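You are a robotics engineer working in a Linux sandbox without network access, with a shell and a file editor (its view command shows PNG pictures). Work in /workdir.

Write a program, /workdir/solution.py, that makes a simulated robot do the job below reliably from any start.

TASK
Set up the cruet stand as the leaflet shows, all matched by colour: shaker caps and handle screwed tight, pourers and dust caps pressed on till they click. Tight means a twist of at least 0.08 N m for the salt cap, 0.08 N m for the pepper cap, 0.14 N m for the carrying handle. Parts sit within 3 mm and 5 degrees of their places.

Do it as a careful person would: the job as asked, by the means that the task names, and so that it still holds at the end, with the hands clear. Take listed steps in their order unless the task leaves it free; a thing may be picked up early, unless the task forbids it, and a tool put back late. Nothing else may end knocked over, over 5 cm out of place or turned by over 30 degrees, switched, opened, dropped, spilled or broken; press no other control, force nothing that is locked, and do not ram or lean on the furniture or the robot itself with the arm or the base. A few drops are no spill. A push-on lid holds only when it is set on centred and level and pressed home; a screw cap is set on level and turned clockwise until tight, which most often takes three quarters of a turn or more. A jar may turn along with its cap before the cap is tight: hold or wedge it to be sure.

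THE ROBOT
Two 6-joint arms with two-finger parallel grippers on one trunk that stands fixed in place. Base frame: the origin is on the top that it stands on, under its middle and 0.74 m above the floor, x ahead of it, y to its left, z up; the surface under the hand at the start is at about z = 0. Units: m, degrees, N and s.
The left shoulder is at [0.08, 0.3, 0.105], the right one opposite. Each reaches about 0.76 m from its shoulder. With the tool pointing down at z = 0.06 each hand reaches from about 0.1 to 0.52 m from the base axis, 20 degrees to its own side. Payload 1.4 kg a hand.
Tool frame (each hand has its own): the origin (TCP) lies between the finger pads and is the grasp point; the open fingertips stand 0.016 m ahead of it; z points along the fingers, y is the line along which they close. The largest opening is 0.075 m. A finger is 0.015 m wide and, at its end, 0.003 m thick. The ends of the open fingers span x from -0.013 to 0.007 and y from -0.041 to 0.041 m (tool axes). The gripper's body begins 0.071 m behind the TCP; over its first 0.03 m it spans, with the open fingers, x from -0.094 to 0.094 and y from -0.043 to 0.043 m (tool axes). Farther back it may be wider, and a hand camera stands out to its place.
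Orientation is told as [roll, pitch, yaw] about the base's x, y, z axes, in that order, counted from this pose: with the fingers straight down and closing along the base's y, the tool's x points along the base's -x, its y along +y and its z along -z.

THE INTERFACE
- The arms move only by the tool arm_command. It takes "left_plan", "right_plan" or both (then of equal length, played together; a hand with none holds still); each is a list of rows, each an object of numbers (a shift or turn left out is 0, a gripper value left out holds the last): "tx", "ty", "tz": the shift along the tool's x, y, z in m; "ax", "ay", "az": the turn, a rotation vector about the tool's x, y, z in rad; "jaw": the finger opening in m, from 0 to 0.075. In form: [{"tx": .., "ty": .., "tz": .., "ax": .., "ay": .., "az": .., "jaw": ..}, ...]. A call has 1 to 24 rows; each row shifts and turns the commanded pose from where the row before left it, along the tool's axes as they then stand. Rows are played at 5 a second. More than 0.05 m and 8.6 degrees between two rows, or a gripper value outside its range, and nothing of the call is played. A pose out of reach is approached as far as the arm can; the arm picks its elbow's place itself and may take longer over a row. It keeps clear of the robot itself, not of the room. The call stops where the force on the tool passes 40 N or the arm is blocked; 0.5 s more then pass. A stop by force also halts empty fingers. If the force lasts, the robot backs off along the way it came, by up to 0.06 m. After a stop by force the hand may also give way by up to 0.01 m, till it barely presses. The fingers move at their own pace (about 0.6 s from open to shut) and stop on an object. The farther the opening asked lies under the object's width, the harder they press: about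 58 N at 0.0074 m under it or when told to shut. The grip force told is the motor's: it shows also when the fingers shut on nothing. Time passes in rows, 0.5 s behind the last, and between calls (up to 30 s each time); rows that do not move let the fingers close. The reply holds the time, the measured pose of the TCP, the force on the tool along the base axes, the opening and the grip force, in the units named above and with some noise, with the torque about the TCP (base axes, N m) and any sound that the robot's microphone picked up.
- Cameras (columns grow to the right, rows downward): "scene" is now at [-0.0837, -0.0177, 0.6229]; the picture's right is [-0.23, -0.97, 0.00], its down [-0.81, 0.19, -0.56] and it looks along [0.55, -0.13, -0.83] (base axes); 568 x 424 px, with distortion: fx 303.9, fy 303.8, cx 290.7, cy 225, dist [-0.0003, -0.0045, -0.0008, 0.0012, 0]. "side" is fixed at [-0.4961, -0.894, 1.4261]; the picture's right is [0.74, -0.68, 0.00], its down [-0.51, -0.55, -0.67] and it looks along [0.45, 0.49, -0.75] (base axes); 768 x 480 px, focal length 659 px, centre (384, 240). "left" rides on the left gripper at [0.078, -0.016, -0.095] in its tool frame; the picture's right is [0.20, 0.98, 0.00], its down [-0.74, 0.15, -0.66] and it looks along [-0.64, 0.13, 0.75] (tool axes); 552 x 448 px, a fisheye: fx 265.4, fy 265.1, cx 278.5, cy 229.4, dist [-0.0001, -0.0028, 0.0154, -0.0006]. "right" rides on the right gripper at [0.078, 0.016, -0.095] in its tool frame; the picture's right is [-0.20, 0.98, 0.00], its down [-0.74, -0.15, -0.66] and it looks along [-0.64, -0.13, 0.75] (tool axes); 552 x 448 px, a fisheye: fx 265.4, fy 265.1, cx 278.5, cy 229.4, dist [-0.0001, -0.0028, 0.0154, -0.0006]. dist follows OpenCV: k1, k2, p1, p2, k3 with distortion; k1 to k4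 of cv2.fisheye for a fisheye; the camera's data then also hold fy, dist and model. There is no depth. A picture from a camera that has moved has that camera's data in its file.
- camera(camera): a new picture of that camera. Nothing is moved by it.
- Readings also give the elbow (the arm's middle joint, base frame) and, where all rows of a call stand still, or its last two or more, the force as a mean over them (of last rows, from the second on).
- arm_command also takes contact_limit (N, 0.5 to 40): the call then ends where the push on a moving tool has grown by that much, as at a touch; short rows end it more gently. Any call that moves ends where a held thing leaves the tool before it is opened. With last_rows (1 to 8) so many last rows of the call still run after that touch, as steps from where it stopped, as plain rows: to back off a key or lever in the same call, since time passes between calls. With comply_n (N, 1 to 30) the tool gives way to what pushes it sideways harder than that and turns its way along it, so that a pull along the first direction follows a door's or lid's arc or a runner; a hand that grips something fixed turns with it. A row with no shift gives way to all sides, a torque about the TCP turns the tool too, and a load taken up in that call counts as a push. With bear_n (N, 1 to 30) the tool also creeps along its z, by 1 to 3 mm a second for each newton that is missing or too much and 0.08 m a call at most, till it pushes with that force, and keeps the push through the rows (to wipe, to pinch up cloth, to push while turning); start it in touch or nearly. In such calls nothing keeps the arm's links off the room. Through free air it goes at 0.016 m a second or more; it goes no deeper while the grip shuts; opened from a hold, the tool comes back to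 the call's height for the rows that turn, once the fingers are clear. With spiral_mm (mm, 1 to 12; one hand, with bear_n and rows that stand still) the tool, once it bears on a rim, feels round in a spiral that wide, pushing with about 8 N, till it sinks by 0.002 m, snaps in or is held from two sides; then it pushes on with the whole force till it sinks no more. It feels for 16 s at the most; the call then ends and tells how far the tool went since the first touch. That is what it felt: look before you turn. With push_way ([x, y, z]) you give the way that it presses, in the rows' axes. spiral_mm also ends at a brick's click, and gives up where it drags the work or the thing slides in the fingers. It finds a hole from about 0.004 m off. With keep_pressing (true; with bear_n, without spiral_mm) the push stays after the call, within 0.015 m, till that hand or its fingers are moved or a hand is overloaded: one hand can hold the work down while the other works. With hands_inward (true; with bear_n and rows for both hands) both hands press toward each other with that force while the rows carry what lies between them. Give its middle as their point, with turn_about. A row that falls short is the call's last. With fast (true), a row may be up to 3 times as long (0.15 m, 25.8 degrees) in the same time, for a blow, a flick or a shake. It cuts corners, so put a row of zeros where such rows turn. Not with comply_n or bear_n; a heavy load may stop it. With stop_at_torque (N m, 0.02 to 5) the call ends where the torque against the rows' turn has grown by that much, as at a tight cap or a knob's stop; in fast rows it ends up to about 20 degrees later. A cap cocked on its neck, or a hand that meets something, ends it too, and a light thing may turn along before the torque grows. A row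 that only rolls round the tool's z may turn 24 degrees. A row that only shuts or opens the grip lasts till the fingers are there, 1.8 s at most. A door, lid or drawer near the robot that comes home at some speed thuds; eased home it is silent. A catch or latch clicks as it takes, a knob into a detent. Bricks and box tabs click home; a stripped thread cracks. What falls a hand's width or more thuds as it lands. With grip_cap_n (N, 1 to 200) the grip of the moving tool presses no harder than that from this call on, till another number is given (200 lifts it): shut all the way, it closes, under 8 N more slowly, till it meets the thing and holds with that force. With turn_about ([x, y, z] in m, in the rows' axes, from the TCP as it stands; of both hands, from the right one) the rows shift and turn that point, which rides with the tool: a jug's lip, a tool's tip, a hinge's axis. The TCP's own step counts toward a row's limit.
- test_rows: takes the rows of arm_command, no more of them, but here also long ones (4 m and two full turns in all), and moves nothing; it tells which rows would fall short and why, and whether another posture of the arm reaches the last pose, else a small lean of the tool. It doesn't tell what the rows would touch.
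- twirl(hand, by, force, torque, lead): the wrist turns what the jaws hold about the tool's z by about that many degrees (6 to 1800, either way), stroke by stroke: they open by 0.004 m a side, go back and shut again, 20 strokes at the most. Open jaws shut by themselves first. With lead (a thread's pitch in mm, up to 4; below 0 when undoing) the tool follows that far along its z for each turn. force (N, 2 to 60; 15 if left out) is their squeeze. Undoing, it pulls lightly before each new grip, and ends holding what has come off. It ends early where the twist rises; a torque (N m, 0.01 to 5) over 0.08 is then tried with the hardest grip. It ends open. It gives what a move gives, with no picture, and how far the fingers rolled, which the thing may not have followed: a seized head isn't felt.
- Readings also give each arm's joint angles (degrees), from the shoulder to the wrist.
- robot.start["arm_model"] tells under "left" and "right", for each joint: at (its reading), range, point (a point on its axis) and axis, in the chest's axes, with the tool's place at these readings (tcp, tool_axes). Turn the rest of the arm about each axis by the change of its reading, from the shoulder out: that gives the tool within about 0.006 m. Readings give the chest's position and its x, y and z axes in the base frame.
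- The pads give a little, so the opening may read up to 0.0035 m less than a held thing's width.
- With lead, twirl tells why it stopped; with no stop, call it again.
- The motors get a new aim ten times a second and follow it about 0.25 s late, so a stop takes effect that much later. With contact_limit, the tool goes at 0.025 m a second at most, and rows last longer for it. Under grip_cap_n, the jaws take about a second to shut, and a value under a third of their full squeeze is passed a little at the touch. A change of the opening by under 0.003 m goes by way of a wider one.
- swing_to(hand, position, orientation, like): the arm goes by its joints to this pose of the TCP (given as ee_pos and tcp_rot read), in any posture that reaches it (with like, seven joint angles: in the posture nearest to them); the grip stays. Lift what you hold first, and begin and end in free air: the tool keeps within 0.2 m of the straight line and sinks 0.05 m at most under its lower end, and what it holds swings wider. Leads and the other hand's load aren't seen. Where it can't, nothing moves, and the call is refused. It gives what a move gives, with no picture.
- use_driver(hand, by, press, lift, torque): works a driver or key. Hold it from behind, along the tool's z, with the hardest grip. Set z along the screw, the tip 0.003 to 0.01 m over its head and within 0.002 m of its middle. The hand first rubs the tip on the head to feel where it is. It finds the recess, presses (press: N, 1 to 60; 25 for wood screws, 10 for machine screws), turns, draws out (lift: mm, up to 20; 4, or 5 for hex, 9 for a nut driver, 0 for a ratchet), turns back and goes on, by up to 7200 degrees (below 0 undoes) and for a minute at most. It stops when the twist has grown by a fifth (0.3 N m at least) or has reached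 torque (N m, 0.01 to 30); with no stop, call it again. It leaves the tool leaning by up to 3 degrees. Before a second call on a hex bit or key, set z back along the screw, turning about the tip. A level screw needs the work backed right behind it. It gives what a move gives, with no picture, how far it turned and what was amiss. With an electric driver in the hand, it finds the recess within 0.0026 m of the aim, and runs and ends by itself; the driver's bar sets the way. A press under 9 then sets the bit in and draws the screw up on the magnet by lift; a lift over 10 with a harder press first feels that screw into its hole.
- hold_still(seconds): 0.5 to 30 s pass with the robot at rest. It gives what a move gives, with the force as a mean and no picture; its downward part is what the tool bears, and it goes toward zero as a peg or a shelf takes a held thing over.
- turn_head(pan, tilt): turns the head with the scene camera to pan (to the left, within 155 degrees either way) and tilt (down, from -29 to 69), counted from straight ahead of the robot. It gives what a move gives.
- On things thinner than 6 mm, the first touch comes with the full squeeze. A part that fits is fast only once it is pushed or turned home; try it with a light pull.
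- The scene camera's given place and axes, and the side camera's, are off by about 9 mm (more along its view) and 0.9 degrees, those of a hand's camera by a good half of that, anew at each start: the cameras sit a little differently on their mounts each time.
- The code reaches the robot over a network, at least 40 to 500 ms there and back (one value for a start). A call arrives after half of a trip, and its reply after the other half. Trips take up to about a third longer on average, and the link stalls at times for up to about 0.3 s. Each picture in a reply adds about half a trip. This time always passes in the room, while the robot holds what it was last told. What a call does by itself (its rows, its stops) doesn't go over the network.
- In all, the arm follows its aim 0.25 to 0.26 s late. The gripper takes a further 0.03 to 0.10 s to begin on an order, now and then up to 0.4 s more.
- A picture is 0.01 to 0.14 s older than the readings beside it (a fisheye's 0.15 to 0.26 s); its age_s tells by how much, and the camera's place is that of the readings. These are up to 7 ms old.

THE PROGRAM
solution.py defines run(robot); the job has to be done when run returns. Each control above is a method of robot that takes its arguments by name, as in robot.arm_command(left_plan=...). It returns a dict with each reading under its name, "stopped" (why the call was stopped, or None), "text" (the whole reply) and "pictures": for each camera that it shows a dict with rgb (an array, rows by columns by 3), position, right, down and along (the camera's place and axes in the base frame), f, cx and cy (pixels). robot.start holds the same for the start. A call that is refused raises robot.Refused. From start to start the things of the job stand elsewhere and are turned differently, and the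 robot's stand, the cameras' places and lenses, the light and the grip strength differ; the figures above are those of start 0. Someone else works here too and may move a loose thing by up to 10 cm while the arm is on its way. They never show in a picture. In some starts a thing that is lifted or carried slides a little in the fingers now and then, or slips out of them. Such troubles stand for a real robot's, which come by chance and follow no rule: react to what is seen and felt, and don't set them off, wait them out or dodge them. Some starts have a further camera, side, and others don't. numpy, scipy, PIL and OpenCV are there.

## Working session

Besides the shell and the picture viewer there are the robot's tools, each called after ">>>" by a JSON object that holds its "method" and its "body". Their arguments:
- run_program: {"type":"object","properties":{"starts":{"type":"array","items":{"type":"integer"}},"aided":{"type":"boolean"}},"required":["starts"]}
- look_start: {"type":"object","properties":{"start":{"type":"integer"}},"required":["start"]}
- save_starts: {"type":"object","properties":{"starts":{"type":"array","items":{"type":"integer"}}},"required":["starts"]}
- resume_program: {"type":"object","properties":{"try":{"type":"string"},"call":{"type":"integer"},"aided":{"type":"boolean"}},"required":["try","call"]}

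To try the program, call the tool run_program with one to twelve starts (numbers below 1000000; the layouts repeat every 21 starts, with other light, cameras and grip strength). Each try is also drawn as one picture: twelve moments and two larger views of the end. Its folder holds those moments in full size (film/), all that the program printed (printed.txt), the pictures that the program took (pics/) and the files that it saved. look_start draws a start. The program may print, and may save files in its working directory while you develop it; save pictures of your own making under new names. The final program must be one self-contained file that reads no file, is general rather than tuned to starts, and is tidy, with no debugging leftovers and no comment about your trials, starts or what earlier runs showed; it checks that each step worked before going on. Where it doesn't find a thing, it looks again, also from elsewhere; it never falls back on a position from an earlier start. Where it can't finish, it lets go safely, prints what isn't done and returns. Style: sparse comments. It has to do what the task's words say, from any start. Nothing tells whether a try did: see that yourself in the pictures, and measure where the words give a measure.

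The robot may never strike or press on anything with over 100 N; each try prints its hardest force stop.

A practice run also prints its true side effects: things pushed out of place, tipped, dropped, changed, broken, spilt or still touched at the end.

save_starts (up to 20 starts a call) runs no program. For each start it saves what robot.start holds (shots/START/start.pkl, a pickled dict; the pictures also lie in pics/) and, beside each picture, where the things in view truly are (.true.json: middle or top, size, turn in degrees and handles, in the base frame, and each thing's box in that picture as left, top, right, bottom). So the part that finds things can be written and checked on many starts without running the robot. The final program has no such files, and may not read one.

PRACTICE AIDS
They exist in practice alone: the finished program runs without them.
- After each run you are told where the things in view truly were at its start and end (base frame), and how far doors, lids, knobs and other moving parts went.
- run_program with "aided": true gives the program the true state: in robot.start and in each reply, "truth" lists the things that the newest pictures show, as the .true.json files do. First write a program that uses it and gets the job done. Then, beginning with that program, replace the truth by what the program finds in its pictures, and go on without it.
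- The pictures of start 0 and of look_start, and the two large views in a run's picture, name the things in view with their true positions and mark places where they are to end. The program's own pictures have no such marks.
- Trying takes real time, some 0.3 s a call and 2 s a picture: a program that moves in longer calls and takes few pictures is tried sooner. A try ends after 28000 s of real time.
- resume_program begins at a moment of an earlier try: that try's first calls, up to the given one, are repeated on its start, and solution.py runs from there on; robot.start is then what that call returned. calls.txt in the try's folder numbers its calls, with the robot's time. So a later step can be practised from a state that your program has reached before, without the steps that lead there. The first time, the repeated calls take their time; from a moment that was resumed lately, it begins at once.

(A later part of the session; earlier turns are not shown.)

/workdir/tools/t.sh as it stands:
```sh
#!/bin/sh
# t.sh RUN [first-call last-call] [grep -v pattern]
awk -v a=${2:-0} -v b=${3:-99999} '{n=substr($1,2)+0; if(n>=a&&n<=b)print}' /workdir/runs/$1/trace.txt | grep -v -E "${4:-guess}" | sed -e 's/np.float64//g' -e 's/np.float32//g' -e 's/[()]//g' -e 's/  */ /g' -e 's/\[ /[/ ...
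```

>>> {"method": "run_program", "body": {"starts": [22,23,24,25,26,27,28,31,32,34,37,38], "aided": true}}

```text
start 22: the program did not end by itself; ended at 1357 s after 760 calls; force stops 0; side effects: cr handle is still touched; picture: runs/017_start22/film.png
truly, at the start (base frame, m): oil cruet middle [0.483, 0.202, 0.071], turned 119.0 degrees; vinegar cruet middle [0.406, -0.176, 0.071], turned -86.0 degrees; salt shaker middle [0.387, 0.241, 0.047], turned -164.0 degrees; pepper shaker middle [0.343, -0.202, 0.047], turned -177.0 degrees; oil pourer middle [0.473, 0.316, 0.039], turned 88.0 degrees; oil dust cap middle [0.292, 0.317, 0.023], turned -115.0 degrees; vinegar pourer middle [0.468, -0.302, 0.039], turned -3.0 degrees; vinegar dust cap middle [0.294, -0.295, 0.023], turned 83.0 degrees; salt cap middle [0.243, 0.221, 0.02], turned 9.0 degrees; pepper cap middle [0.262, -0.227, 0.02], turned 23.0 degrees; carrying handle middle [0.25, -0.378, 0.113], turned -55.0 degrees; cruet base middle [0.407, 0.012, 0.032], turned -90.0 degrees; cruet board middle [0.367, 0.012, 0.019], turned -90.0 degrees; cruet leaflet middle [0.653, 0.06, 0.133], turned -88.0 degrees; red striped towel middle [0.355, 0.632, 0.019], its own corners [[0.329, 0.719, 0.013], [0.264, 0.599, 0.001], [0.342, 0.523, 0.002], [0.528, 0.672, 0.002]], 31% lying open
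truly, at the end (base frame, m): oil cruet middle [0.443, 0.07, 0.081], turned 90.0 degrees; vinegar cruet middle [0.443, -0.046, 0.081], turned -90.0 degrees; salt shaker middle [0.367, 0.07, 0.057], turned 176.0 degrees; pepper shaker middle [0.367, -0.046, 0.057], turned 176.0 degrees; oil pourer middle [0.443, 0.07, 0.153], turned 62.0 degrees; oil dust cap middle [0.443, 0.07, 0.177], turned -169.0 degrees; vinegar pourer middle [0.443, -0.046, 0.153], turned 29.0 degrees; vinegar dust cap middle [0.443, -0.046, 0.177], turned 123.0 degrees; salt cap middle [0.367, 0.07, 0.087], turned -160.0 degrees; pepper cap middle [0.367, -0.046, 0.087], turned -169.0 degrees; carrying handle middle [0.399, 0.003, 0.168], turned 36.0 degrees; cruet base middle [0.407, 0.012, 0.032], turned -90.0 degrees; cruet board middle [0.367, 0.012, 0.019], turned -90.0 degrees; cruet leaflet middle [0.653, 0.06, 0.133], turned -88.0 degrees
REFUSED swing_to it found no way there; nothing moved
vinegar pourer: the vinegar pourer is not well between the fingers
REFOUND oil dust cap [0.292, 0.317, 0.023] 0 [0.31 0.31 0.02]
REFOUND vinegar dust cap [0.294, -0.295, 0.023] 0 [ 0.3  -0.3   0.02]
REFOUND carrying handle [0.25, -0.378, 0.113] 0 [ 0.25 -0.39  0.11]
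vinegar pourer: the vinegar pourer is not well between the fingers
REFOUND oil dust cap [0.292, 0.317, 0.023] 0 [0.31 0.31 0.02]
REFOUND vinegar dust cap [0.294, -0.295, 0.023] 0 [ 0.3  -0.3   0.02]
REFOUND carrying handle [0.25, -0.378, 0.113] 0 [ 0.25 -0.39  0.11]
carrying handle: the carrying handle cannot be set down as it is held
the carrying handle cannot be set down as it is held
REFOUND carrying handle [0.248, -0.378, 0.113] 0 None

start 23: the program ran to its end; ended at 1533 s after 734 calls; force stops 0; side effects: none; picture: runs/017_start23/film.png
truly, at the start (base frame, m): oil cruet middle [0.419, 0.158, 0.071], turned -109.0 degrees; vinegar cruet middle [0.392, -0.205, 0.071], turned -124.0 degrees; salt shaker middle [0.305, 0.187, 0.047], turned -86.0 degrees; pepper shaker middle [0.302, -0.204, 0.047], turned 169.0 degrees; oil pourer middle [0.407, 0.303, 0.039], turned 52.0 degrees; oil dust cap middle [0.242, 0.257, 0.023], turned 115.0 degrees; vinegar pourer middle [0.344, -0.27, 0.039], turned -25.0 degrees; vinegar dust cap middle [0.266, -0.359, 0.023], turned 33.0 degrees; salt cap middle [0.177, 0.091, 0.02], turned -176.0 degrees; pepper cap middle [0.124, -0.174, 0.008], turned 162.0 degrees; carrying handle middle [0.183, -0.59, 0.006], turned -180.0 degrees; cruet base middle [0.357, -0.038, 0.032], turned -90.0 degrees; cruet board middle [0.317, -0.038, 0.019], turned -90.0 degrees; red striped towel middle [0.305, 0.582, 0.019], its own corners [[0.279, 0.669, 0.013], [0.214, 0.549, 0.001], [0.292, 0.473, 0.002], [0.478, 0.622, 0.002]], 31% lying open; cruet leaflet middle [0.607, -0.038, 0.133], turned -90.0 degrees
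truly, at the end (base frame, m): oil cruet middle [0.393, 0.02, 0.081], turned -90.0 degrees; vinegar cruet middle [0.392, -0.095, 0.081], turned 180.0 degrees; salt shaker middle [0.317, 0.02, 0.057], turned 176.0 degrees; pepper shaker middle [0.317, -0.096, 0.057], turned 177.0 degrees; oil pourer middle [0.393, 0.02, 0.154], turned 8.0 degrees; oil dust cap middle [0.393, 0.02, 0.178], turned 55.0 degrees; vinegar pourer middle [0.392, -0.095, 0.153], turned 4.0 degrees; vinegar dust cap middle [0.392, -0.095, 0.177], turned 105.0 degrees; salt cap middle [0.317, 0.02, 0.087], turned -21.0 degrees; pepper cap middle [0.317, -0.096, 0.087], turned -8.0 degrees; carrying handle middle [0.183, -0.59, 0.006], turned -180.0 degrees; red striped towel middle [0.305, 0.582, 0.019], its own corners [[0.279, 0.669, 0.013], [0.214, 0.549, 0.001], [0.292, 0.473, 0.002], [0.478, 0.622, 0.002]], 31% lying open; cruet base middle [0.357, -0.038, 0.032], turned -90.0 degrees; cruet board middle [0.317, -0.038, 0.019], turned -90.0 degrees; green napkin middle [0.049, 0.633, 0.02], its own corners [[0.071, 0.618, 0.001], [0.033, 0.513, 0.001], [0.096, 0.593, 0.011], [0.032, 0.777, 0.001]], 18% lying open
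salt shaker: the salt shaker is not seen where it should be
REFOUND salt shaker [0.302, 0.258, 0.047] 0 [0.3  0.19 0.05]
REFOUND oil pourer [0.407, 0.303, 0.039] 0 [0.4  0.31 0.04]
REFOUND oil dust cap [0.242, 0.257, 0.023] 0 [0.23 0.26 0.02]
REFOUND carrying handle [0.183, -0.59, 0.006] 93 [ 0.2  -0.59 -0.01]
salt cap: the right arm was stopped on its way
REFOUND pepper cap [0.124, -0.174, 0.008] 0 [ 0.12 -0.18  0.01]
REFOUND oil pourer [0.407, 0.303, 0.039] 0 [0.4  0.31 0.04]
REFOUND oil dust cap [0.242, 0.257, 0.023] 0 [0.23 0.26 0.02]
REFOUND vinegar dust cap [0.266, -0.359, 0.023] 0 [ 0.27 -0.36  0.02]
REFOUND carrying handle [0.183, -0.59, 0.006] 93 [ 0.2  -0.58 -0.01]
REFUSED swing_to it found no way there; nothing moved
carrying handle: the carrying handle is not seen where it should be
REFOUND carrying handle [0.183, -0.59, 0.006] 93 [ 0.19 -0.58 -0.  ]
carrying handle: the carrying handle is not seen where it should be
REFOUND carrying handle [0.183, -0.59, 0.006] 93 [ 0.19 -0.58 -0.01]
carrying handle: the carrying handle is not seen where it should be
REFOUND carrying handle [0.183, -0.59, 0.006] 93 [ 0.19 -0.58 -0.01]
carrying handle: the carrying handle is not seen where it should be
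REFOUND carrying handle [0.183, -0.59, 0.006] 93 [ 0.19 -0.58 -0.01]
carrying handle: the carrying handle is not seen where it should be
REFOUND carrying handle [0.183, -0.59, 0.006] 93 [ 0.2  -0.58 -0.01]
carrying handle: the carrying handle is not seen where it should be
REFOUND carrying handle [0.183, -0.59, 0.006] 93 [ 0.2  -0.58 -0.01]
carrying handle: the carrying handle is not seen where it should be
done 10 t 1533.3

start 24: the simulator could not run this start; take another

start 25: the program ran to its end; ended at 2336 s after 1092 calls; force stops 0; side effects: none; picture: runs/017_start25/film.png
truly, at the start (base frame, m): oil cruet middle [0.402, 0.105, 0.071], turned -67.0 degrees; vinegar cruet middle [0.399, -0.196, 0.071], turned 78.0 degrees; salt shaker middle [0.273, 0.096, 0.047], turned 6.0 degrees; pepper shaker middle [0.311, -0.296, 0.047], turned 106.0 degrees; oil pourer middle [0.339, 0.18, 0.039], turned 132.0 degrees; oil dust cap middle [0.257, 0.232, 0.023], turned -90.0 degrees; vinegar pourer middle [0.427, -0.379, 0.039], turned -170.0 degrees; vinegar dust cap middle [0.257, -0.402, 0.023], turned 173.0 degrees; salt cap middle [0.174, 0.133, 0.02], turned 77.0 degrees; pepper cap middle [0.145, -0.212, 0.017], turned 118.0 degrees; carrying handle middle [0.239, -0.485, 0.101], turned -162.0 degrees; cruet base middle [0.357, -0.038, 0.032], turned -90.0 degrees; cruet leaflet middle [0.601, -0.09, 0.133], turned -88.0 degrees; cruet board middle [0.317, -0.038, 0.019], turned -90.0 degrees; red striped towel middle [0.305, 0.582, 0.019], its own corners [[0.279, 0.669, 0.013], [0.214, 0.549, 0.001], [0.292, 0.473, 0.002], [0.478, 0.622, 0.002]], 31% lying open
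truly, at the end (base frame, m): oil cruet middle [0.394, 0.02, 0.081], turned -2.0 degrees; vinegar cruet middle [0.392, -0.095, 0.081], turned 90.0 degrees; salt shaker middle [0.318, 0.021, 0.057], turned -4.0 degrees; pepper shaker middle [0.317, -0.095, 0.057], turned 87.0 degrees; oil pourer middle [0.394, 0.02, 0.153], turned 115.0 degrees; oil dust cap middle [0.394, 0.02, 0.177], turned -142.0 degrees; vinegar pourer middle [0.392, -0.095, 0.153], turned -130.0 degrees; vinegar dust cap middle [0.392, -0.095, 0.177], turned -66.0 degrees; salt cap middle [0.318, 0.021, 0.087], turned -153.0 degrees; pepper cap middle [0.317, -0.095, 0.087], turned -165.0 degrees; carrying handle middle [0.357, -0.037, 0.141], turned -114.0 degrees; red striped towel middle [0.305, 0.582, 0.019], its own corners [[0.279, 0.669, 0.013], [0.214, 0.549, 0.001], [0.292, 0.473, 0.002], [0.478, 0.622, 0.002]], 31% lying open; green napkin middle [0.049, 0.633, 0.02], its own corners [[0.071, 0.618, 0.001], [0.033, 0.513, 0.001], [0.096, 0.593, 0.011], [0.032, 0.777, 0.001]], 18% lying open; cruet base middle [0.357, -0.037, 0.032], turned -90.0 degrees; cruet board middle [0.317, -0.038, 0.019], turned -90.0 degrees
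pepper cap: the pepper shaker is not seen where it should be
carrying handle: the carrying handle is not seen where it should be
done 11 t 2335.6

start 26: the program ran to its end; ended at 2101 s after 1092 calls; force stops 0; side effects: none; picture: runs/017_start26/film.png
truly, at the start (base frame, m): oil cruet middle [0.475, 0.121, 0.071], turned 58.0 degrees; vinegar cruet middle [0.472, -0.258, 0.071], turned 19.0 degrees; salt shaker middle [0.327, 0.183, 0.047], turned -22.0 degrees; pepper shaker middle [0.348, -0.184, 0.047], turned 126.0 degrees; oil pourer middle [0.401, 0.286, 0.039], turned 6.0 degrees; oil dust cap middle [0.309, 0.291, 0.023], turned -179.0 degrees; vinegar pourer middle [0.395, -0.274, 0.039], turned -170.0 degrees; vinegar dust cap middle [0.298, -0.323, 0.023], turned 101.0 degrees; salt cap middle [0.181, 0.093, 0.008], turned 25.0 degrees; pepper cap middle [0.264, -0.242, 0.02], turned -64.0 degrees; carrying handle middle [0.156, -0.421, 0.101], turned -130.0 degrees; cruet base middle [0.407, -0.038, 0.032], turned -90.0 degrees; cruet board middle [0.367, -0.038, 0.019], turned -90.0 degrees; red striped towel middle [0.355, 0.582, 0.019], its own corners [[0.329, 0.669, 0.013], [0.264, 0.549, 0.001], [0.342, 0.473, 0.002], [0.528, 0.622, 0.002]], 31% lying open; cruet leaflet middle [0.657, -0.038, 0.133], turned -90.0 degrees
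truly, at the end (base frame, m): oil cruet middle [0.444, 0.021, 0.081], turned 89.0 degrees; vinegar cruet middle [0.444, -0.095, 0.081], turned 0.0 degrees; salt shaker middle [0.368, 0.021, 0.057], turned -4.0 degrees; pepper shaker middle [0.368, -0.095, 0.057], turned 86.0 degrees; oil pourer middle [0.444, 0.021, 0.153], turned -23.0 degrees; oil dust cap middle [0.444, 0.021, 0.177], turned 122.0 degrees; vinegar pourer middle [0.444, -0.095, 0.153], turned -151.0 degrees; vinegar dust cap middle [0.444, -0.095, 0.177], turned 147.0 degrees; salt cap middle [0.368, 0.021, 0.087], turned -160.0 degrees; pepper cap middle [0.368, -0.095, 0.087], turned 96.0 degrees; carrying handle middle [0.408, -0.037, 0.141], turned -60.0 degrees; red striped towel middle [0.355, 0.582, 0.019], its own corners [[0.329, 0.669, 0.013], [0.264, 0.549, 0.001], [0.342, 0.473, 0.002], [0.528, 0.622, 0.002]], 31% lying open; green napkin middle [0.099, 0.633, 0.02], its own corners [[0.121, 0.618, 0.001], [0.083, 0.513, 0.001], [0.146, 0.593, 0.011], [0.082, 0.777, 0.001]], 18% lying open
oil pourer: the oil pourer is not well between the fingers
REFOUND vinegar pourer [0.395, -0.274, 0.039] 0 [ 0.4  -0.27  0.04]
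REFOUND oil dust cap [0.309, 0.291, 0.023] 0 [0.3  0.3  0.02]
REFOUND vinegar dust cap [0.298, -0.323, 0.023] 0 [ 0.31 -0.32  0.02]
REFOUND carrying handle [0.156, -0.421, 0.101] 0 [ 0.17 -0.42  0.1 ]
oil dust cap: the oil dust cap is not seen where it should be
REFOUND oil dust cap [0.308, 0.358, 0.023] 0 [0.31 0.31 0.02]
REFOUND vinegar dust cap [0.298, -0.323, 0.023] 0 [ 0.31 -0.32  0.02]
REFOUND carrying handle [0.156, -0.421, 0.101] 0 [ 0.17 -0.42  0.1 ]
REFUSED swing_to it found no way there; nothing moved
REFUSED swing_to it found no way there; nothing moved
REFUSED swing_to it found no way there; nothing moved
carrying handle: the fingers do not come to rest round the carrying handle
REFUSED swing_to it found no way there; nothing moved
REFUSED swing_to it found no way there; nothing moved
REFUSED swing_to it found no way there; nothing moved
carrying handle: the left arm was stopped on its way
REFOUND carrying handle [0.156, -0.421, 0.101] 0 [ 0.16 -0.42  0.1 ]
done 11 t 2100.9

start 27: the simulator could not run this start; take another

start 28: the program ran to its end; ended at 2040 s after 1063 calls; force stops 0; side effects: none; picture: runs/017_start28/film.png
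truly, at the start (base frame, m): oil cruet middle [0.473, 0.238, 0.071], turned 166.0 degrees; vinegar cruet middle [0.475, -0.135, 0.071], turned 149.0 degrees; salt shaker middle [0.364, 0.151, 0.047], turned 31.0 degrees; pepper shaker middle [0.387, -0.162, 0.047], turned -99.0 degrees; oil pourer middle [0.467, 0.308, 0.039], turned -104.0 degrees; oil dust cap middle [0.33, 0.346, 0.023], turned -171.0 degrees; vinegar pourer middle [0.492, -0.322, 0.039], turned 139.0 degrees; vinegar dust cap middle [0.316, -0.199, 0.023], turned 60.0 degrees; salt cap middle [0.265, 0.231, 0.02], turned -152.0 degrees; pepper cap middle [0.279, -0.125, 0.02], turned 158.0 degrees; carrying handle middle [0.231, -0.378, 0.113], turned -31.0 degrees; cruet base middle [0.407, 0.012, 0.032], turned -90.0 degrees; cruet board middle [0.367, 0.012, 0.019], turned -90.0 degrees; red striped towel middle [0.355, 0.632, 0.019], its own corners [[0.329, 0.719, 0.013], [0.264, 0.599, 0.001], [0.342, 0.523, 0.002], [0.528, 0.672, 0.002]], 31% lying open; cruet leaflet middle [0.657, 0.012, 0.133], turned -89.0 degrees
truly, at the end (base frame, m): oil cruet middle [0.443, 0.071, 0.081], turned 180.0 degrees; vinegar cruet middle [0.443, -0.045, 0.081], turned 90.0 degrees; salt shaker middle [0.368, 0.071, 0.057], turned 86.0 degrees; pepper shaker middle [0.367, -0.045, 0.057], turned -94.0 degrees; oil pourer middle [0.443, 0.07, 0.153], turned -132.0 degrees; oil dust cap middle [0.443, 0.07, 0.177], turned 136.0 degrees; vinegar pourer middle [0.443, -0.044, 0.154], turned 172.0 degrees; vinegar dust cap middle [0.443, -0.044, 0.178], turned 74.0 degrees; salt cap middle [0.368, 0.071, 0.087], turned 32.0 degrees; pepper cap middle [0.367, -0.045, 0.087], turned -59.0 degrees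; carrying handle middle [0.407, 0.013, 0.141], turned 48.0 degrees; red striped towel middle [0.355, 0.632, 0.019], its own corners [[0.329, 0.719, 0.013], [0.264, 0.599, 0.001], [0.342, 0.523, 0.002], [0.528, 0.672, 0.002]], 31% lying open; green napkin middle [0.099, 0.683, 0.02], its own corners [[0.121, 0.668, 0.001], [0.083, 0.563, 0.001], [0.146, 0.643, 0.011], [0.082, 0.827, 0.001]], 18% lying open
oil dust cap: the oil dust cap is not seen where it should be
REFOUND oil dust cap [0.4, 0.356, 0.023] 0 [0.32 0.35 0.02]
done 11 t 2040.4

start 31: the program ran to its end; ended at 2045 s after 1046 calls; force stops 0; side effects: none; picture: runs/017_start31/film.png
truly, at the start (base frame, m): oil cruet middle [0.422, 0.181, 0.071], turned 149.0 degrees; vinegar cruet middle [0.491, -0.225, 0.071], turned 149.0 degrees; salt shaker middle [0.347, 0.202, 0.047], turned -90.0 degrees; pepper shaker middle [0.348, -0.205, 0.047], turned -65.0 degrees; oil pourer middle [0.487, 0.269, 0.039], turned 118.0 degrees; oil dust cap middle [0.307, 0.282, 0.023], turned -90.0 degrees; vinegar pourer middle [0.413, -0.331, 0.039], turned -68.0 degrees; vinegar dust cap middle [0.307, -0.258, 0.023], turned -90.0 degrees; salt cap middle [0.285, 0.239, 0.02], turned -163.0 degrees; pepper cap middle [0.266, -0.079, 0.02], turned -92.0 degrees; carrying handle middle [0.244, -0.377, 0.113], turned 44.0 degrees; cruet base middle [0.407, 0.012, 0.032], turned -90.0 degrees; cruet board middle [0.367, 0.012, 0.019], turned -90.0 degrees; red striped towel middle [0.355, 0.632, 0.019], its own corners [[0.329, 0.719, 0.013], [0.264, 0.599, 0.001], [0.342, 0.523, 0.002], [0.528, 0.672, 0.002]], 31% lying open; cruet leaflet middle [0.653, 0.002, 0.133], turned -92.0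 degrees
truly, at the end (base frame, m): oil cruet middle [0.444, 0.07, 0.081], turned 179.0 degrees; vinegar cruet middle [0.443, -0.045, 0.081], turned 180.0 degrees; salt shaker middle [0.368, 0.071, 0.057], turned -94.0 degrees; pepper shaker middle [0.368, -0.045, 0.057], turned -94.0 degrees; oil pourer middle [0.444, 0.07, 0.153], turned 98.0 degrees; oil dust cap middle [0.444, 0.07, 0.177], turned -129.0 degrees; vinegar pourer middle [0.443, -0.045, 0.153], turned -33.0 degrees; vinegar dust cap middle [0.443, -0.045, 0.177], turned -55.0 degrees; salt cap middle [0.368, 0.071, 0.087], turned -20.0 degrees; pepper cap middle [0.368, -0.045, 0.087], turned 61.0 degrees; carrying handle middle [0.408, 0.013, 0.141], turned 77.0 degrees; red striped towel middle [0.355, 0.632, 0.019], its own corners [[0.329, 0.719, 0.013], [0.264, 0.599, 0.001], [0.342, 0.523, 0.002], [0.528, 0.672, 0.002]], 31% lying open; green napkin middle [0.099, 0.683, 0.02], its own corners [[0.121, 0.668, 0.001], [0.083, 0.563, 0.001], [0.146, 0.643, 0.011], [0.082, 0.827, 0.001]], 18% lying open
done 11 t 2045.0

start 32: the simulator could not run this start; take another

start 34: the program ran to its end; ended at 1752 s after 916 calls; force stops 0; side effects: none; picture: runs/017_start34/film.png
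truly, at the start (base frame, m): oil cruet middle [0.447, 0.202, 0.071], turned -90.0 degrees; vinegar cruet middle [0.406, -0.159, 0.071], turned -14.0 degrees; salt shaker middle [0.361, 0.152, 0.047], turned 109.0 degrees; pepper shaker middle [0.347, -0.178, 0.047], turned -90.0 degrees; oil pourer middle [0.478, 0.288, 0.039], turned -134.0 degrees; oil dust cap middle [0.273, 0.226, 0.023], turned 105.0 degrees; vinegar pourer middle [0.464, -0.238, 0.039], turned -49.0 degrees; vinegar dust cap middle [0.307, -0.258, 0.023], turned -90.0 degrees; salt cap middle [0.146, 0.145, 0.008], turned -156.0 degrees; pepper cap middle [0.189, -0.124, 0.015], turned -133.0 degrees; carrying handle middle [0.291, -0.393, 0.113], turned 109.0 degrees; cruet base middle [0.407, 0.012, 0.032], turned -90.0 degrees; cruet board middle [0.367, 0.012, 0.019], turned -90.0 degrees; red striped towel middle [0.355, 0.632, 0.019], its own corners [[0.329, 0.719, 0.013], [0.264, 0.599, 0.001], [0.342, 0.523, 0.002], [0.528, 0.672, 0.002]], 31% lying open; cruet leaflet middle [0.653, 0.005, 0.133], turned -92.0 degrees
truly, at the end (base frame, m): oil cruet middle [0.443, 0.07, 0.081], turned -90.0 degrees; vinegar cruet middle [0.443, -0.046, 0.081], turned 0.0 degrees; salt shaker middle [0.367, 0.07, 0.057], turned 176.0 degrees; pepper shaker middle [0.367, -0.046, 0.057], turned -94.0 degrees; oil pourer middle [0.443, 0.07, 0.153], turned -159.0 degrees; oil dust cap middle [0.443, 0.07, 0.177], turned 68.0 degrees; vinegar pourer middle [0.443, -0.046, 0.153], turned -25.0 degrees; vinegar dust cap middle [0.307, -0.258, 0.023], turned -90.0 degrees; salt cap middle [0.367, 0.07, 0.087], turned 143.0 degrees; pepper cap middle [0.367, -0.046, 0.087], turned -8.0 degrees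; carrying handle middle [0.291, -0.393, 0.113], turned 108.0 degrees; red striped towel middle [0.355, 0.632, 0.019], its own corners [[0.329, 0.719, 0.013], [0.264, 0.599, 0.001], [0.342, 0.523, 0.002], [0.528, 0.672, 0.002]], 31% lying open; green napkin middle [0.099, 0.683, 0.02], its own corners [[0.121, 0.668, 0.001], [0.083, 0.563, 0.001], [0.146, 0.643, 0.011], [0.082, 0.827, 0.001]], 18% lying open
REFUSED swing_to it found no way there; nothing moved
vinegar pourer: the vinegar pourer is not well between the fingers
REFOUND oil dust cap [0.273, 0.226, 0.023] 0 [0.27 0.22 0.02]
REFOUND vinegar dust cap [0.307, -0.258, 0.023] 0 [ 0.28 -0.27  0.02]
REFOUND carrying handle [0.291, -0.393, 0.113] 0 [ 0.26 -0.41  0.11]
vinegar pourer: the vinegar pourer is not well between the fingers
REFOUND carrying handle [0.291, -0.393, 0.113] 0 [ 0.27 -0.41  0.11]
oil dust cap: the oil dust cap is not seen where it should be
REFOUND carrying handle [0.291, -0.393, 0.113] 0 [ 0.27 -0.41  0.11]
oil dust cap: the oil dust cap is not seen where it should be
REFOUND oil dust cap [0.273, 0.226, 0.023] 0 [0.27 0.21 0.02]
REFOUND carrying handle [0.291, -0.393, 0.113] 0 [ 0.28 -0.42  0.11]
vinegar dust cap: the vinegar dust cap is not seen where it should be
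REFOUND carrying handle [0.291, -0.393, 0.113] 0 [ 0.28 -0.42  0.11]
vinegar dust cap: the vinegar dust cap is not seen where it should be
REFOUND carrying handle [0.291, -0.393, 0.113] 0 [ 0.27 -0.41  0.11]
vinegar dust cap: the vinegar dust cap is not seen where it should be
REFOUND carrying handle [0.291, -0.393, 0.113] 0 [ 0.27 -0.41  0.11]
vinegar dust cap: the vinegar dust cap is not seen where it should be
BASE MOVED [-0.01 -0.02 -0.  ]
REFOUND vinegar dust cap [0.307, -0.258, 0.023] 0 [ 0.3  -0.28  0.02]
REFOUND carrying handle [0.291, -0.393, 0.113] 0 [ 0.27 -0.41  0.11]
vinegar dust cap: the vinegar dust cap is not seen where it should be
BASE MOVED [-0.01 -0.02  0.  ]
vinegar dust cap: the vinegar dust cap is not seen where it should be
BASE MOVED [-0.01 -0.02  0.  ]
vinegar dust cap: the vinegar dust cap is not seen where it should be
done 9 t 1751.4

start 37: the program ran to its end; ended at 1835 s after 973 calls; force stops 0; side effects: none; picture: runs/017_start37/film.png
truly, at the start (base frame, m): oil cruet middle [0.363, 0.151, 0.071], turned 55.0 degrees; vinegar cruet middle [0.431, -0.183, 0.071], turned 42.0 degrees; salt shaker middle [0.272, 0.132, 0.047], turned 20.0 degrees; pepper shaker middle [0.347, -0.179, 0.047], turned -50.0 degrees; oil pourer middle [0.368, 0.308, 0.039], turned 55.0 degrees; oil dust cap middle [0.253, 0.28, 0.023], turned -177.0 degrees; vinegar pourer middle [0.428, -0.332, 0.039], turned 64.0 degrees; vinegar dust cap middle [0.257, -0.308, 0.023], turned -90.0 degrees; salt cap middle [0.221, 0.227, 0.02], turned -89.0 degrees; pepper cap middle [0.205, -0.158, 0.02], turned 93.0 degrees; carrying handle middle [0.213, -0.353, 0.113], turned 153.0 degrees; cruet base middle [0.357, -0.038, 0.032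], turned -90.0 degrees; cruet board middle [0.317, -0.038, 0.019], turned -90.0 degrees; red striped towel middle [0.305, 0.582, 0.019], its own corners [[0.279, 0.669, 0.013], [0.214, 0.549, 0.001], [0.292, 0.473, 0.002], [0.478, 0.622, 0.002]], 31% lying open; cruet leaflet middle [0.603, -0.041, 0.133], turned -92.0 degrees
truly, at the end (base frame, m): oil cruet middle [0.393, 0.02, 0.081], turned 90.0 degrees; vinegar cruet middle [0.393, -0.095, 0.081], turned 0.0 degrees; salt shaker middle [0.318, 0.02, 0.057], turned -3.0 degrees; pepper shaker middle [0.317, -0.096, 0.057], turned 177.0 degrees; oil pourer middle [0.393, 0.02, 0.153], turned 18.0 degrees; oil dust cap middle [0.393, 0.02, 0.177], turned 123.0 degrees; vinegar pourer middle [0.393, -0.095, 0.153], turned 98.0 degrees; vinegar dust cap middle [0.393, -0.095, 0.177], turned -134.0 degrees; salt cap middle [0.318, 0.02, 0.087], turned 16.0 degrees; pepper cap middle [0.317, -0.096, 0.087], turned -128.0 degrees; carrying handle middle [0.357, -0.038, 0.144], turned -71.0 degrees; cruet base middle [0.357, -0.038, 0.032], turned -90.0 degrees; cruet board middle [0.317, -0.038, 0.019], turned -90.0 degrees; red striped towel middle [0.305, 0.582, 0.019], its own corners [[0.279, 0.669, 0.013], [0.214, 0.549, 0.001], [0.292, 0.473, 0.002], [0.478, 0.622, 0.002]], 31% lying open; cruet leaflet middle [0.603, -0.041, 0.133], turned -92.0 degrees; green napkin middle [0.049, 0.633, 0.02], its own corners [[0.071, 0.618, 0.001], [0.033, 0.513, 0.001], [0.096, 0.593, 0.011], [0.032, 0.777, 0.001]], 18% lying open
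salt shaker: the salt shaker is not seen where it should be
REFOUND salt shaker [0.29, 0.186, 0.047] 0 [0.28 0.13 0.05]
REFOUND carrying handle [0.213, -0.353, 0.113] 0 [ 0.22 -0.35  0.11]
vinegar dust cap: the vinegar pourer is not seen where it should be
REFOUND vinegar dust cap [0.257, -0.312, 0.023] 0 [ 0.27 -0.31  0.02]
REFOUND carrying handle [0.213, -0.353, 0.113] 0 [ 0.22 -0.35  0.11]
vinegar dust cap: the right arm finds no free way
REFOUND vinegar dust cap [0.259, -0.312, 0.023] 0 [ 0.27 -0.31  0.02]
carrying handle: the left arm was stopped on its way
carrying handle: the left arm was stopped on its way
carrying handle: the left arm was stopped on its way
REFUSED swing_to it found no way there; nothing moved
REFUSED swing_to it found no way there; nothing moved
REFUSED swing_to it found no way there; nothing moved
REFUSED swing_to it found no way there; nothing moved
REFUSED swing_to it found no way there; nothing moved
REFUSED swing_to it found no way there; nothing moved
REFUSED swing_to it found no way there; nothing moved
carrying handle: the fingers do not come to rest round the carrying handle
REFUSED swing_to it found no way there; nothing moved
carrying handle: the left arm was stopped on its way
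carrying handle: the left arm was stopped on its way
REFUSED swing_to it found no way there; nothing moved
carrying handle: the left arm was stopped on its way
Traceback (most recent call last):
  File "solution.py", line 1954, in run
    job.empty_hands(); job.clear_hands()
                       ~~~~~~~~~~~~~~~^^
  File "solution.py", line 1502, in clear_hands
    self.bench.park(arm)
    ~~~~~~~~~~~~~~~^^^^^
  File "solution.py", line 1189, in park
    self.travel(arm, self.rest_posture(arm))
    ~~~~~~~~~~~^^^^^^^^^^^^^^^^^^^^^^^^^^^^^
  File "solution.py", line 1169, in travel
    self.drive(arm, paths)
    ~~~~~~~~~~^^^^^^^^^^^^
  File "solution.py", line 1174, in drive
    raise Trouble(f'the {arm.side} arm was stopped on its way')
<run_path>.Trouble: the left arm was stopped on its way

start 38: the program ran to its end; ended at 2477 s after 1050 calls; force stops 0; side effects: none; picture: runs/017_start38/film.png
truly, at the start (base frame, m): oil cruet middle [0.418, 0.256, 0.071], turned 99.0 degrees; vinegar cruet middle [0.457, -0.102, 0.071], turned 163.0 degrees; salt shaker middle [0.386, 0.325, 0.047], turned -62.0 degrees; pepper shaker middle [0.379, -0.047, 0.047], turned -76.0 degrees; oil pourer middle [0.488, 0.38, 0.039], turned 132.0 degrees; oil dust cap middle [0.325, 0.349, 0.023], turned 135.0 degrees; vinegar pourer middle [0.427, -0.173, 0.041], turned -90.0 degrees; vinegar dust cap middle [0.31, -0.188, 0.023], turned 136.0 degrees; salt cap middle [0.277, 0.307, 0.02], turned -59.0 degrees; pepper cap middle [0.173, -0.098, 0.008], turned 159.0 degrees; carrying handle middle [0.162, -0.211, 0.101], turned 174.0 degrees; cruet board middle [0.367, 0.112, 0.019], turned -90.0 degrees; cruet base middle [0.407, 0.112, 0.032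], turned -90.0 degrees; cruet leaflet middle [0.661, 0.112, 0.133], turned -89.0 degrees; red striped towel middle [0.355, 0.732, 0.019], its own corners [[0.329, 0.819, 0.013], [0.264, 0.699, 0.001], [0.342, 0.623, 0.002], [0.528, 0.772, 0.002]], 31% lying open
truly, at the end (base frame, m): oil cruet middle [0.443, 0.171, 0.081], turned 89.0 degrees; vinegar cruet middle [0.443, 0.054, 0.081], turned -179.0 degrees; salt shaker middle [0.368, 0.171, 0.057], turned 176.0 degrees; pepper shaker middle [0.367, 0.055, 0.057], turned -4.0 degrees; oil pourer middle [0.443, 0.171, 0.153], turned 101.0 degrees; oil dust cap middle [0.443, 0.171, 0.177], turned 95.0 degrees; vinegar pourer middle [0.443, 0.054, 0.153], turned -15.0 degrees; vinegar dust cap middle [0.443, 0.054, 0.177], turned 160.0 degrees; salt cap middle [0.368, 0.171, 0.087], turned 122.0 degrees; pepper cap middle [0.367, 0.055, 0.087], turned -16.0 degrees; carrying handle middle [0.407, 0.113, 0.141], turned -132.0 degrees; cruet base middle [0.407, 0.113, 0.032], turned -90.0 degrees; cruet board middle [0.367, 0.112, 0.019], turned -90.0 degrees
REFUSED swing_to it found no way there; nothing moved
done 11 t 2476.4
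```

```bash
cd /workdir; ls -la runs/017_start22 runs/017_start2[47] | head -30; du -sh runs/017_*; df -h /workdir | tail -1; free -m; tail -12 runs/017_start22/trace.txt | cut -c1-170; tail -5 runs/017_start22/calls.txt; tail -5 runs/017_start22/printed.txt
```

```text
runs/017_start22:
total 1452
drwxr-xr-x  4 agent agent    4096 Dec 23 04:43 .
drwxr-xr-x 39 agent agent    4096 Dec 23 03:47 ..
-rw-r--r--  1 agent agent   16806 Jan  1  1970 calls.txt
drwxr-xr-x  2 agent agent    4096 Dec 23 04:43 film
-rw-r--r--  1 agent agent 1267926 Jan  1  1970 film.png
drwxr-xr-x  2 agent agent   20480 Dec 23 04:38 pics
-rw-r--r--  1 agent agent     765 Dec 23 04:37 printed.txt
-rw-r--r--  1 agent agent   93093 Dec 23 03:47 solution.py
-rw-r--r--  1 agent agent   54906 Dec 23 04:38 trace.txt

runs/017_start24:
total 188
drwxr-xr-x  4 agent agent  4096 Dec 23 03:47 .
drwxr-xr-x 39 agent agent  4096 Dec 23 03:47 ..
drwxr-xr-x  2 agent agent 32768 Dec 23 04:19 .link
drwxr-xr-x  2 agent agent 12288 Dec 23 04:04 pics
-rw-r--r--  1 agent agent     0 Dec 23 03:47 printed.txt
-rw-r--r--  1 agent agent 93093 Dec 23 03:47 solution.py
-rw-r--r--  1 agent agent 33601 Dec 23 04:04 trace.txt

runs/017_start27:
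total 224
drwxr-xr-x  4 agent agent  4096 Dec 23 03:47 .
drwxr-xr-x 39 agent agent  4096 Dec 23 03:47 ..
drwxr-xr-x  2 agent agent 36864 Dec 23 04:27 .link
drwxr-xr-x  2 agent agent 20480 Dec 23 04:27 pics
-rw-r--r--  1 agent agent   114 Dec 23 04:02 printed.txt
-rw-r--r--  1 agent agent 93093 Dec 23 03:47 solution.py
92M	runs/017_start22
172M	runs/017_start23
60M	runs/017_start24
251M	runs/017_start25
245M	runs/017_start26
88M	runs/017_start27
244M	runs/017_start28
226M	runs/017_start31
59M	runs/017_start32
200M	runs/017_start34
231M	runs/017_start37
242M	runs/017_start38
/dev/vda        252G  4.8G   77G   6% /
               total        used        free      shared  buff/cache   available
Mem:            3984         374        3528          13         313        3609
Swap:              0           0           0
[749 1330s]       guess carrying handle 0.44 
[749 1330s]       sees carrying handle [(np.float64(0.65), np.float64(0.74), np.float64(0.51))] 
[749 1330s]    hold changed [ 0.1 -0.3  1.2] 2.2 
[752 1340s]       guess carrying handle 0.65 
[752 1340s]       guess carrying handle 0.70 
[752 1340s]       guess carrying handle 0.54 
[752 1340s]       guess carrying handle 0.51 
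[752 1340s]       sees carrying handle [(np.float64(0.73), np.float64(0.79), np.float64(0.54))] 
[752 1340s]    hold changed [-1.5 -0.5  5.8] 5.0 
[754 1340s]       guess base 0.70 
[754 1340s]       sees base [(np.float64(0.73), np.float64(0.37), np.float64(0.49))] 
[760 1356s]       guess carrying handle 0.45 
755 1349.2 s swing_to
756 1354.8 s arm_command
757 1356.0 s arm_command
758 1356.7 s camera
759 1357.1 s camera
REFOUND vinegar dust cap [0.294, -0.295, 0.023] 0 [ 0.3  -0.3   0.02]
REFOUND carrying handle [0.25, -0.378, 0.113] 0 [ 0.25 -0.39  0.11]
carrying handle: the carrying handle cannot be set down as it is held
the carrying handle cannot be set down as it is held
REFOUND carrying handle [0.248, -0.378, 0.113] 0 None
```

```bash
cd /workdir; grep -h "TEXT" runs/017_*/trace.txt | sed -e 's/^\[[^]]*\] *//' -e 's/[0-9][0-9.]*/N/g' | cut -c1-130 | sort | uniq -c | sort -rn | head -20; echo; grep "hold changed" runs/017_*/trace.txt | python3 -c "
import sys,re
for l in sys.stdin:
    v=[float(x) for x in re.findall(r'-?\d+\.\d*',l.split('hold changed')[1])]
    if max(map(abs,v[:3]))>3 or v[3]>4: print(l.strip()[9:120])
"
```

```text
     39 TEXT  snap 
     18 TEXT left hand out of reach, approached as far as the arm can: row N (row N: the arm would meet the other arm; shor  
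      4 TEXT the left forearm leant on something, up to N N  
      4 TEXT hardest press of base, trunk or arm so far: N N  
      3 TEXT left hand out of reach, approached as far as the arm can: row N (row N: the arm would meet the other arm; sh  
      2 TEXT right hand out of reach, approached as far as the arm can: row N (row N: the arm would meet the robot's body;   
      2 TEXT  pop 
      1 TEXT the left forearm leant on something, up to N N / hardest press of base, trunk or arm so far: N N  
      1 TEXT stopped (left hand): the arm was blocked (hand on the other arm); the commanded pose is now the measured one  
      1 TEXT left hand out of reach, approached as far as the arm can: row N (row N: the arm would meet the robot's body;  

start22/trace.txt:[602 1025s]    hold changed [ 1.7  0.2 -0.5] 4.8
start22/trace.txt:[752 1340s]    hold changed [-1.5 -0.5  5.8] 5.0
start23/trace.txt:[613 1136s]    hold changed [-0.6 -0.1  0.7] 6.6
start23/trace.txt:[616 1141s]    hold changed [ 0.4  0.1 -0.3] 4.8
start23/trace.txt:[619 1146s]    hold changed [-0.4 -0.2  0.3] 5.3
start23/trace.txt:[651 1211s]    hold changed [ 2.7  0.4 -3.9] 0.6
start25/trace.txt:[319 589s]    hold changed [ 0.9 -0.1  0.3] 5.4
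start27/trace.txt:[88 137s]    hold changed [ 3.8  0.6 -3.6] 1.4
start27/trace.txt:[565 974s]    hold changed [-0.5  0.3  1.8] 4.2
start27/trace.txt:[645 1120s]    hold changed [ 3.7 -0.5 -5.4] 4.6
start28/trace.txt:[567 961s]    hold changed [ 1.3 -0.2 -0.5] 4.5
start28/trace.txt:[631 1076s]    hold changed [ 1.9  0.3 -1. ] 4.8
start28/trace.txt:[687 1200s]    hold changed [ 2.3 -0.2 -3.5] 1.3
start28/trace.txt:[758 1331s]    hold changed [3.7 0.1 2.4] 2.6
start34/trace.txt:[706 1354s]    hold changed [ 1.6  0.3 -0.8] 4.2
start37/trace.txt:[118 179s]    hold changed [-3.7  0.1  1.2] 2.5
start37/trace.txt:[743 1306s]    hold changed [-4.6 -0.   2.3] 2.2
start37/trace.txt:[745 1312s]    hold changed [ 8.8  0.5 -1.9] 2.3
start38/trace.txt:[121 237s]    hold changed [ 5.8 -1.2  1.3] 4.8
start38/trace.txt:[649 1360s]    hold changed [ 2.2 -0.3 -3.1] 2.7
start38/trace.txt:[659 1382s]    hold changed [-0.4 -0.1  0.5] 5.6
```

```bash
cd /workdir; grep -E "leant|hardest|blocked|pop|robot's body" runs/017_*/trace.txt | cut -c10-170; echo; tools/t.sh 017_start37 725 1000 'guess|sees|hold changed|turn |width' | cut -c1-150 | head -70
```

```text
start22/trace.txt:[730 1292s]    TEXT right hand out of reach, approached as far as the arm can: row 4 (row 4: the arm would meet the robot's body;   
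start22/trace.txt:[732 1294s]    TEXT right hand out of reach, approached as far as the arm can: row 1 (row 1: the arm would meet the robot's body;   
start23/trace.txt:[532 981s]    TEXT  pop 
start26/trace.txt:[756 1342s]    TEXT stopped (left hand): the arm was blocked (hand on the other arm); the commanded pose is now the measured one  
start28/trace.txt:[634 1082s]    TEXT  pop 
start37/trace.txt:[774 1397s]    TEXT the left forearm leant on something, up to 13 N  
start37/trace.txt:[874 1633s]    TEXT the left forearm leant on something, up to 16 N  
start37/trace.txt:[876 1636s]    TEXT the left forearm leant on something, up to 26 N  
start37/trace.txt:[877 1638s]    TEXT the left forearm leant on something, up to 26 N  
start37/trace.txt:[945 1768s]    TEXT left hand out of reach, approached as far as the arm can: row 12 (row 12: the arm would meet the robot's body;  
start37/trace.txt:[969 1825s]    TEXT the left forearm leant on something, up to 31 N / hardest press of base, trunk or arm so far: 32 N  
start37/trace.txt:[970 1827s]    TEXT hardest press of base, trunk or arm so far: 32 N  
start37/trace.txt:[971 1830s]    TEXT hardest press of base, trunk or arm so far: 32 N  
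start37/trace.txt:[972 1832s]    TEXT hardest press of base, trunk or arm so far: 32 N  
start37/trace.txt:[973 1835s]    TEXT hardest press of base, trunk or arm so far: 32 N  

[729 1280s] released | est [0.5 -0.2 -0.2] t0.1 y129.0 true [0 0 -0] t0 y128
[729 1280s] DONE | est [0.5 -0.2 -0.2] t0.1 y129.0 true [0 0 -0] t0 y128
[729 1280s] == carrying handle 
[729 1280s] pick right 40 176.0 
[740 1302s] reach miss [-1.3 -0.2 0.5] 
[761 1373s] entry miss [-0 -1.9] tilt 0.2 yaw -0.5 h 8.9 | est [-0.5 -2.5 20.8] t1.1 y-143.0 true [-1 -2 25] t1 y-50
[767 1382s] entry miss [0.5 -0.5] tilt 0.2 yaw -0.0 h 11.0 | est [-0.3 -1.5 23] t1.6 y-142.5 true [-1 -1 28] t2 y-50
[768 1388s] in 8 | est [0.6 0.1 6.3] t1.1 y-142.6 true [1 0 11] t1 y-50
[771 1391s] down | est [0.6 0.2 1.1] t1.0 y-142.5 true [0 0 4] t0 y-50
[774 1397s] TEXT the left forearm leant on something, up to 13 N 
[777 1399s] released | est [0.3 -0.1 4] t0.2 y-150.9 true [0 0 4] t0 y-59
[777 1399s] stroke left 80 105.0 80 
[785 1422s] reach miss [-4.6 1.3 -1.5] 
[787 1427s] reach miss [-0.5 -1.2 0.4] 
[797 1446s] stroke done False by 80.2 followed 77.8 | est [0.8 -0.1 4.6] t0.3 y131.3 true [0 0 4] t0 y-139
[797 1446s] stroke right 80 105.0 90 
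[803 1464s] reach miss [-3.2 0.6 0.1] 
[812 1480s] stroke done False by 89.9 followed 87.6 | est [0.1 -0.2 4.7] t0.1 y43.7 true [0 0 4] t0 y133
[812 1480s] stroke right 80 105.0 90 
[818 1498s] reach miss [-4 -0.5 1.5] 
[820 1502s] reach miss [-1.4 0.7 -0] 
[828 1517s] stroke done False by 89.2 followed 80.2 | est [-0.1 -0 4.1] t0.2 y-36.6 true [0 0 4] t0 y49
[828 1517s] stroke left 80 105.0 80 
[830 1528s] TEXT left hand out of reach, approached as far as the arm can: row 8 row 8: the arm would meet the other arm; shor 
[830 1528s] TROUBLE the left arm was stopped on its way 
[836 1540s] == carrying handle 
[836 1540s] stroke left 80 105.0 80 
[840 1551s] reach miss [-2 0.3 -1] 
[850 1568s] stroke done False by 80.0 followed 83.1 | est [0.1 -0 4.3] t0.2 y-119.7 true [0 0 3] t0 y-28
[850 1568s] stroke left 80 105.0 80 
[852 1581s] TEXT left hand out of reach, approached as far as the arm can: row 16 row 16: the arm would meet the other arm; sh 
[852 1581s] TROUBLE the left arm was stopped on its way 
[857 1591s] == carrying handle 
[857 1591s] stroke left 80 105.0 80 
[861 1602s] reach miss [-5.9 -0.2 -1.1] 
[863 1607s] reach miss [-0.7 0.1 0] 
[872 1623s] stroke done False by 79.9 followed 77.4 | est [0 -0.1 3.9] t0.3 y162.6 true [0 0 3] t0 y-107
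[872 1623s] stroke left 80 105.0 80 
[874 1633s] TEXT the left forearm leant on something, up to 16 N 
[875 1635s] TEXT left hand out of reach, approached as far as the arm can: row 4 row 4: the arm would meet the other arm; shor 
[875 1635s] TROUBLE the left arm was stopped on its way 
[876 1636s] TEXT the left forearm leant on something, up to 26 N 
[877 1638s] TEXT the left forearm leant on something, up to 26 N 
[882 1647s] == carrying handle 
[882 1647s] stroke left 80 105.0 80 
[886 1658s] reach miss [-3.7 0.2 -1.9] 
[888 1662s] reach miss [-3.2 -1.1 0.5] 
[897 1678s] stroke done False by 79.9 followed 80.1 | est [0.1 0 3.6] t0.1 y82.5 true [0 0 3] t0 y177
[897 1678s] stroke left 80 105.0 80 
[900 1690s] TEXT left hand out of reach, approached as far as the arm can: row 3 row 3: the arm would meet the other arm; shor 
[903 1692s] TEXT left hand out of reach, approached as far as the arm can: row 1 row 1: the arm would meet the other arm; shor 
[904 1692s] reach miss [-8.9 -11.6 46] 
[906 1694s] TEXT left hand out of reach, approached as far as the arm can: row 1 row 1: the arm would meet the other arm; shor 
[907 1694s] reach miss [-8.8 -11.5 45.8] 
[909 1696s] TEXT left hand out of reach, approached as far as the arm can: row 1 row 1: the arm would meet the other arm; shor 
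[910 1696s] reach miss [-8.5 -11.5 45.7] 
[912 1698s] TEXT left hand out of reach, approached as far as the arm can: row 1 row 1: the arm would meet the other arm; shor 
[913 1698s] reach miss [-8.3 -11.4 45.5] 
[915 1700s] TEXT left hand out of reach, approached as far as the arm can: row 1 row 1: the arm would meet the other arm; shor 
[916 1700s] reach miss [-8.1 -11.3 45.4] 
[918 1702s] TEXT left hand out of reach, approached as far as the arm can: row 1 row 1: the arm would meet the other arm; shor 
[919 1702s] reach miss [-8 -11.2 45.3] 
[919 1702s] TROUBLE the fingers do not come to rest round the carrying handle 
[928 1720s] == carrying handle 
[928 1720s] stroke left 80 105.0 80 
[932 1732s] reach miss [-0.7 4.3 -6.9] 
[934 1737s] reach miss [-2 -0.3 -2.3] 
[943 1754s] stroke done False by 79.9 followed 80.8 | est [-0 -0.1 2.9] t0.2 y1.6 true [0 0 3] t0 y97
[943 1754s] stroke left 80 105.0 80 
[945 1768s] TEXT left hand out of reach, approached as far as the arm can: row 12 row 12: the arm would meet the robot's body; 
```

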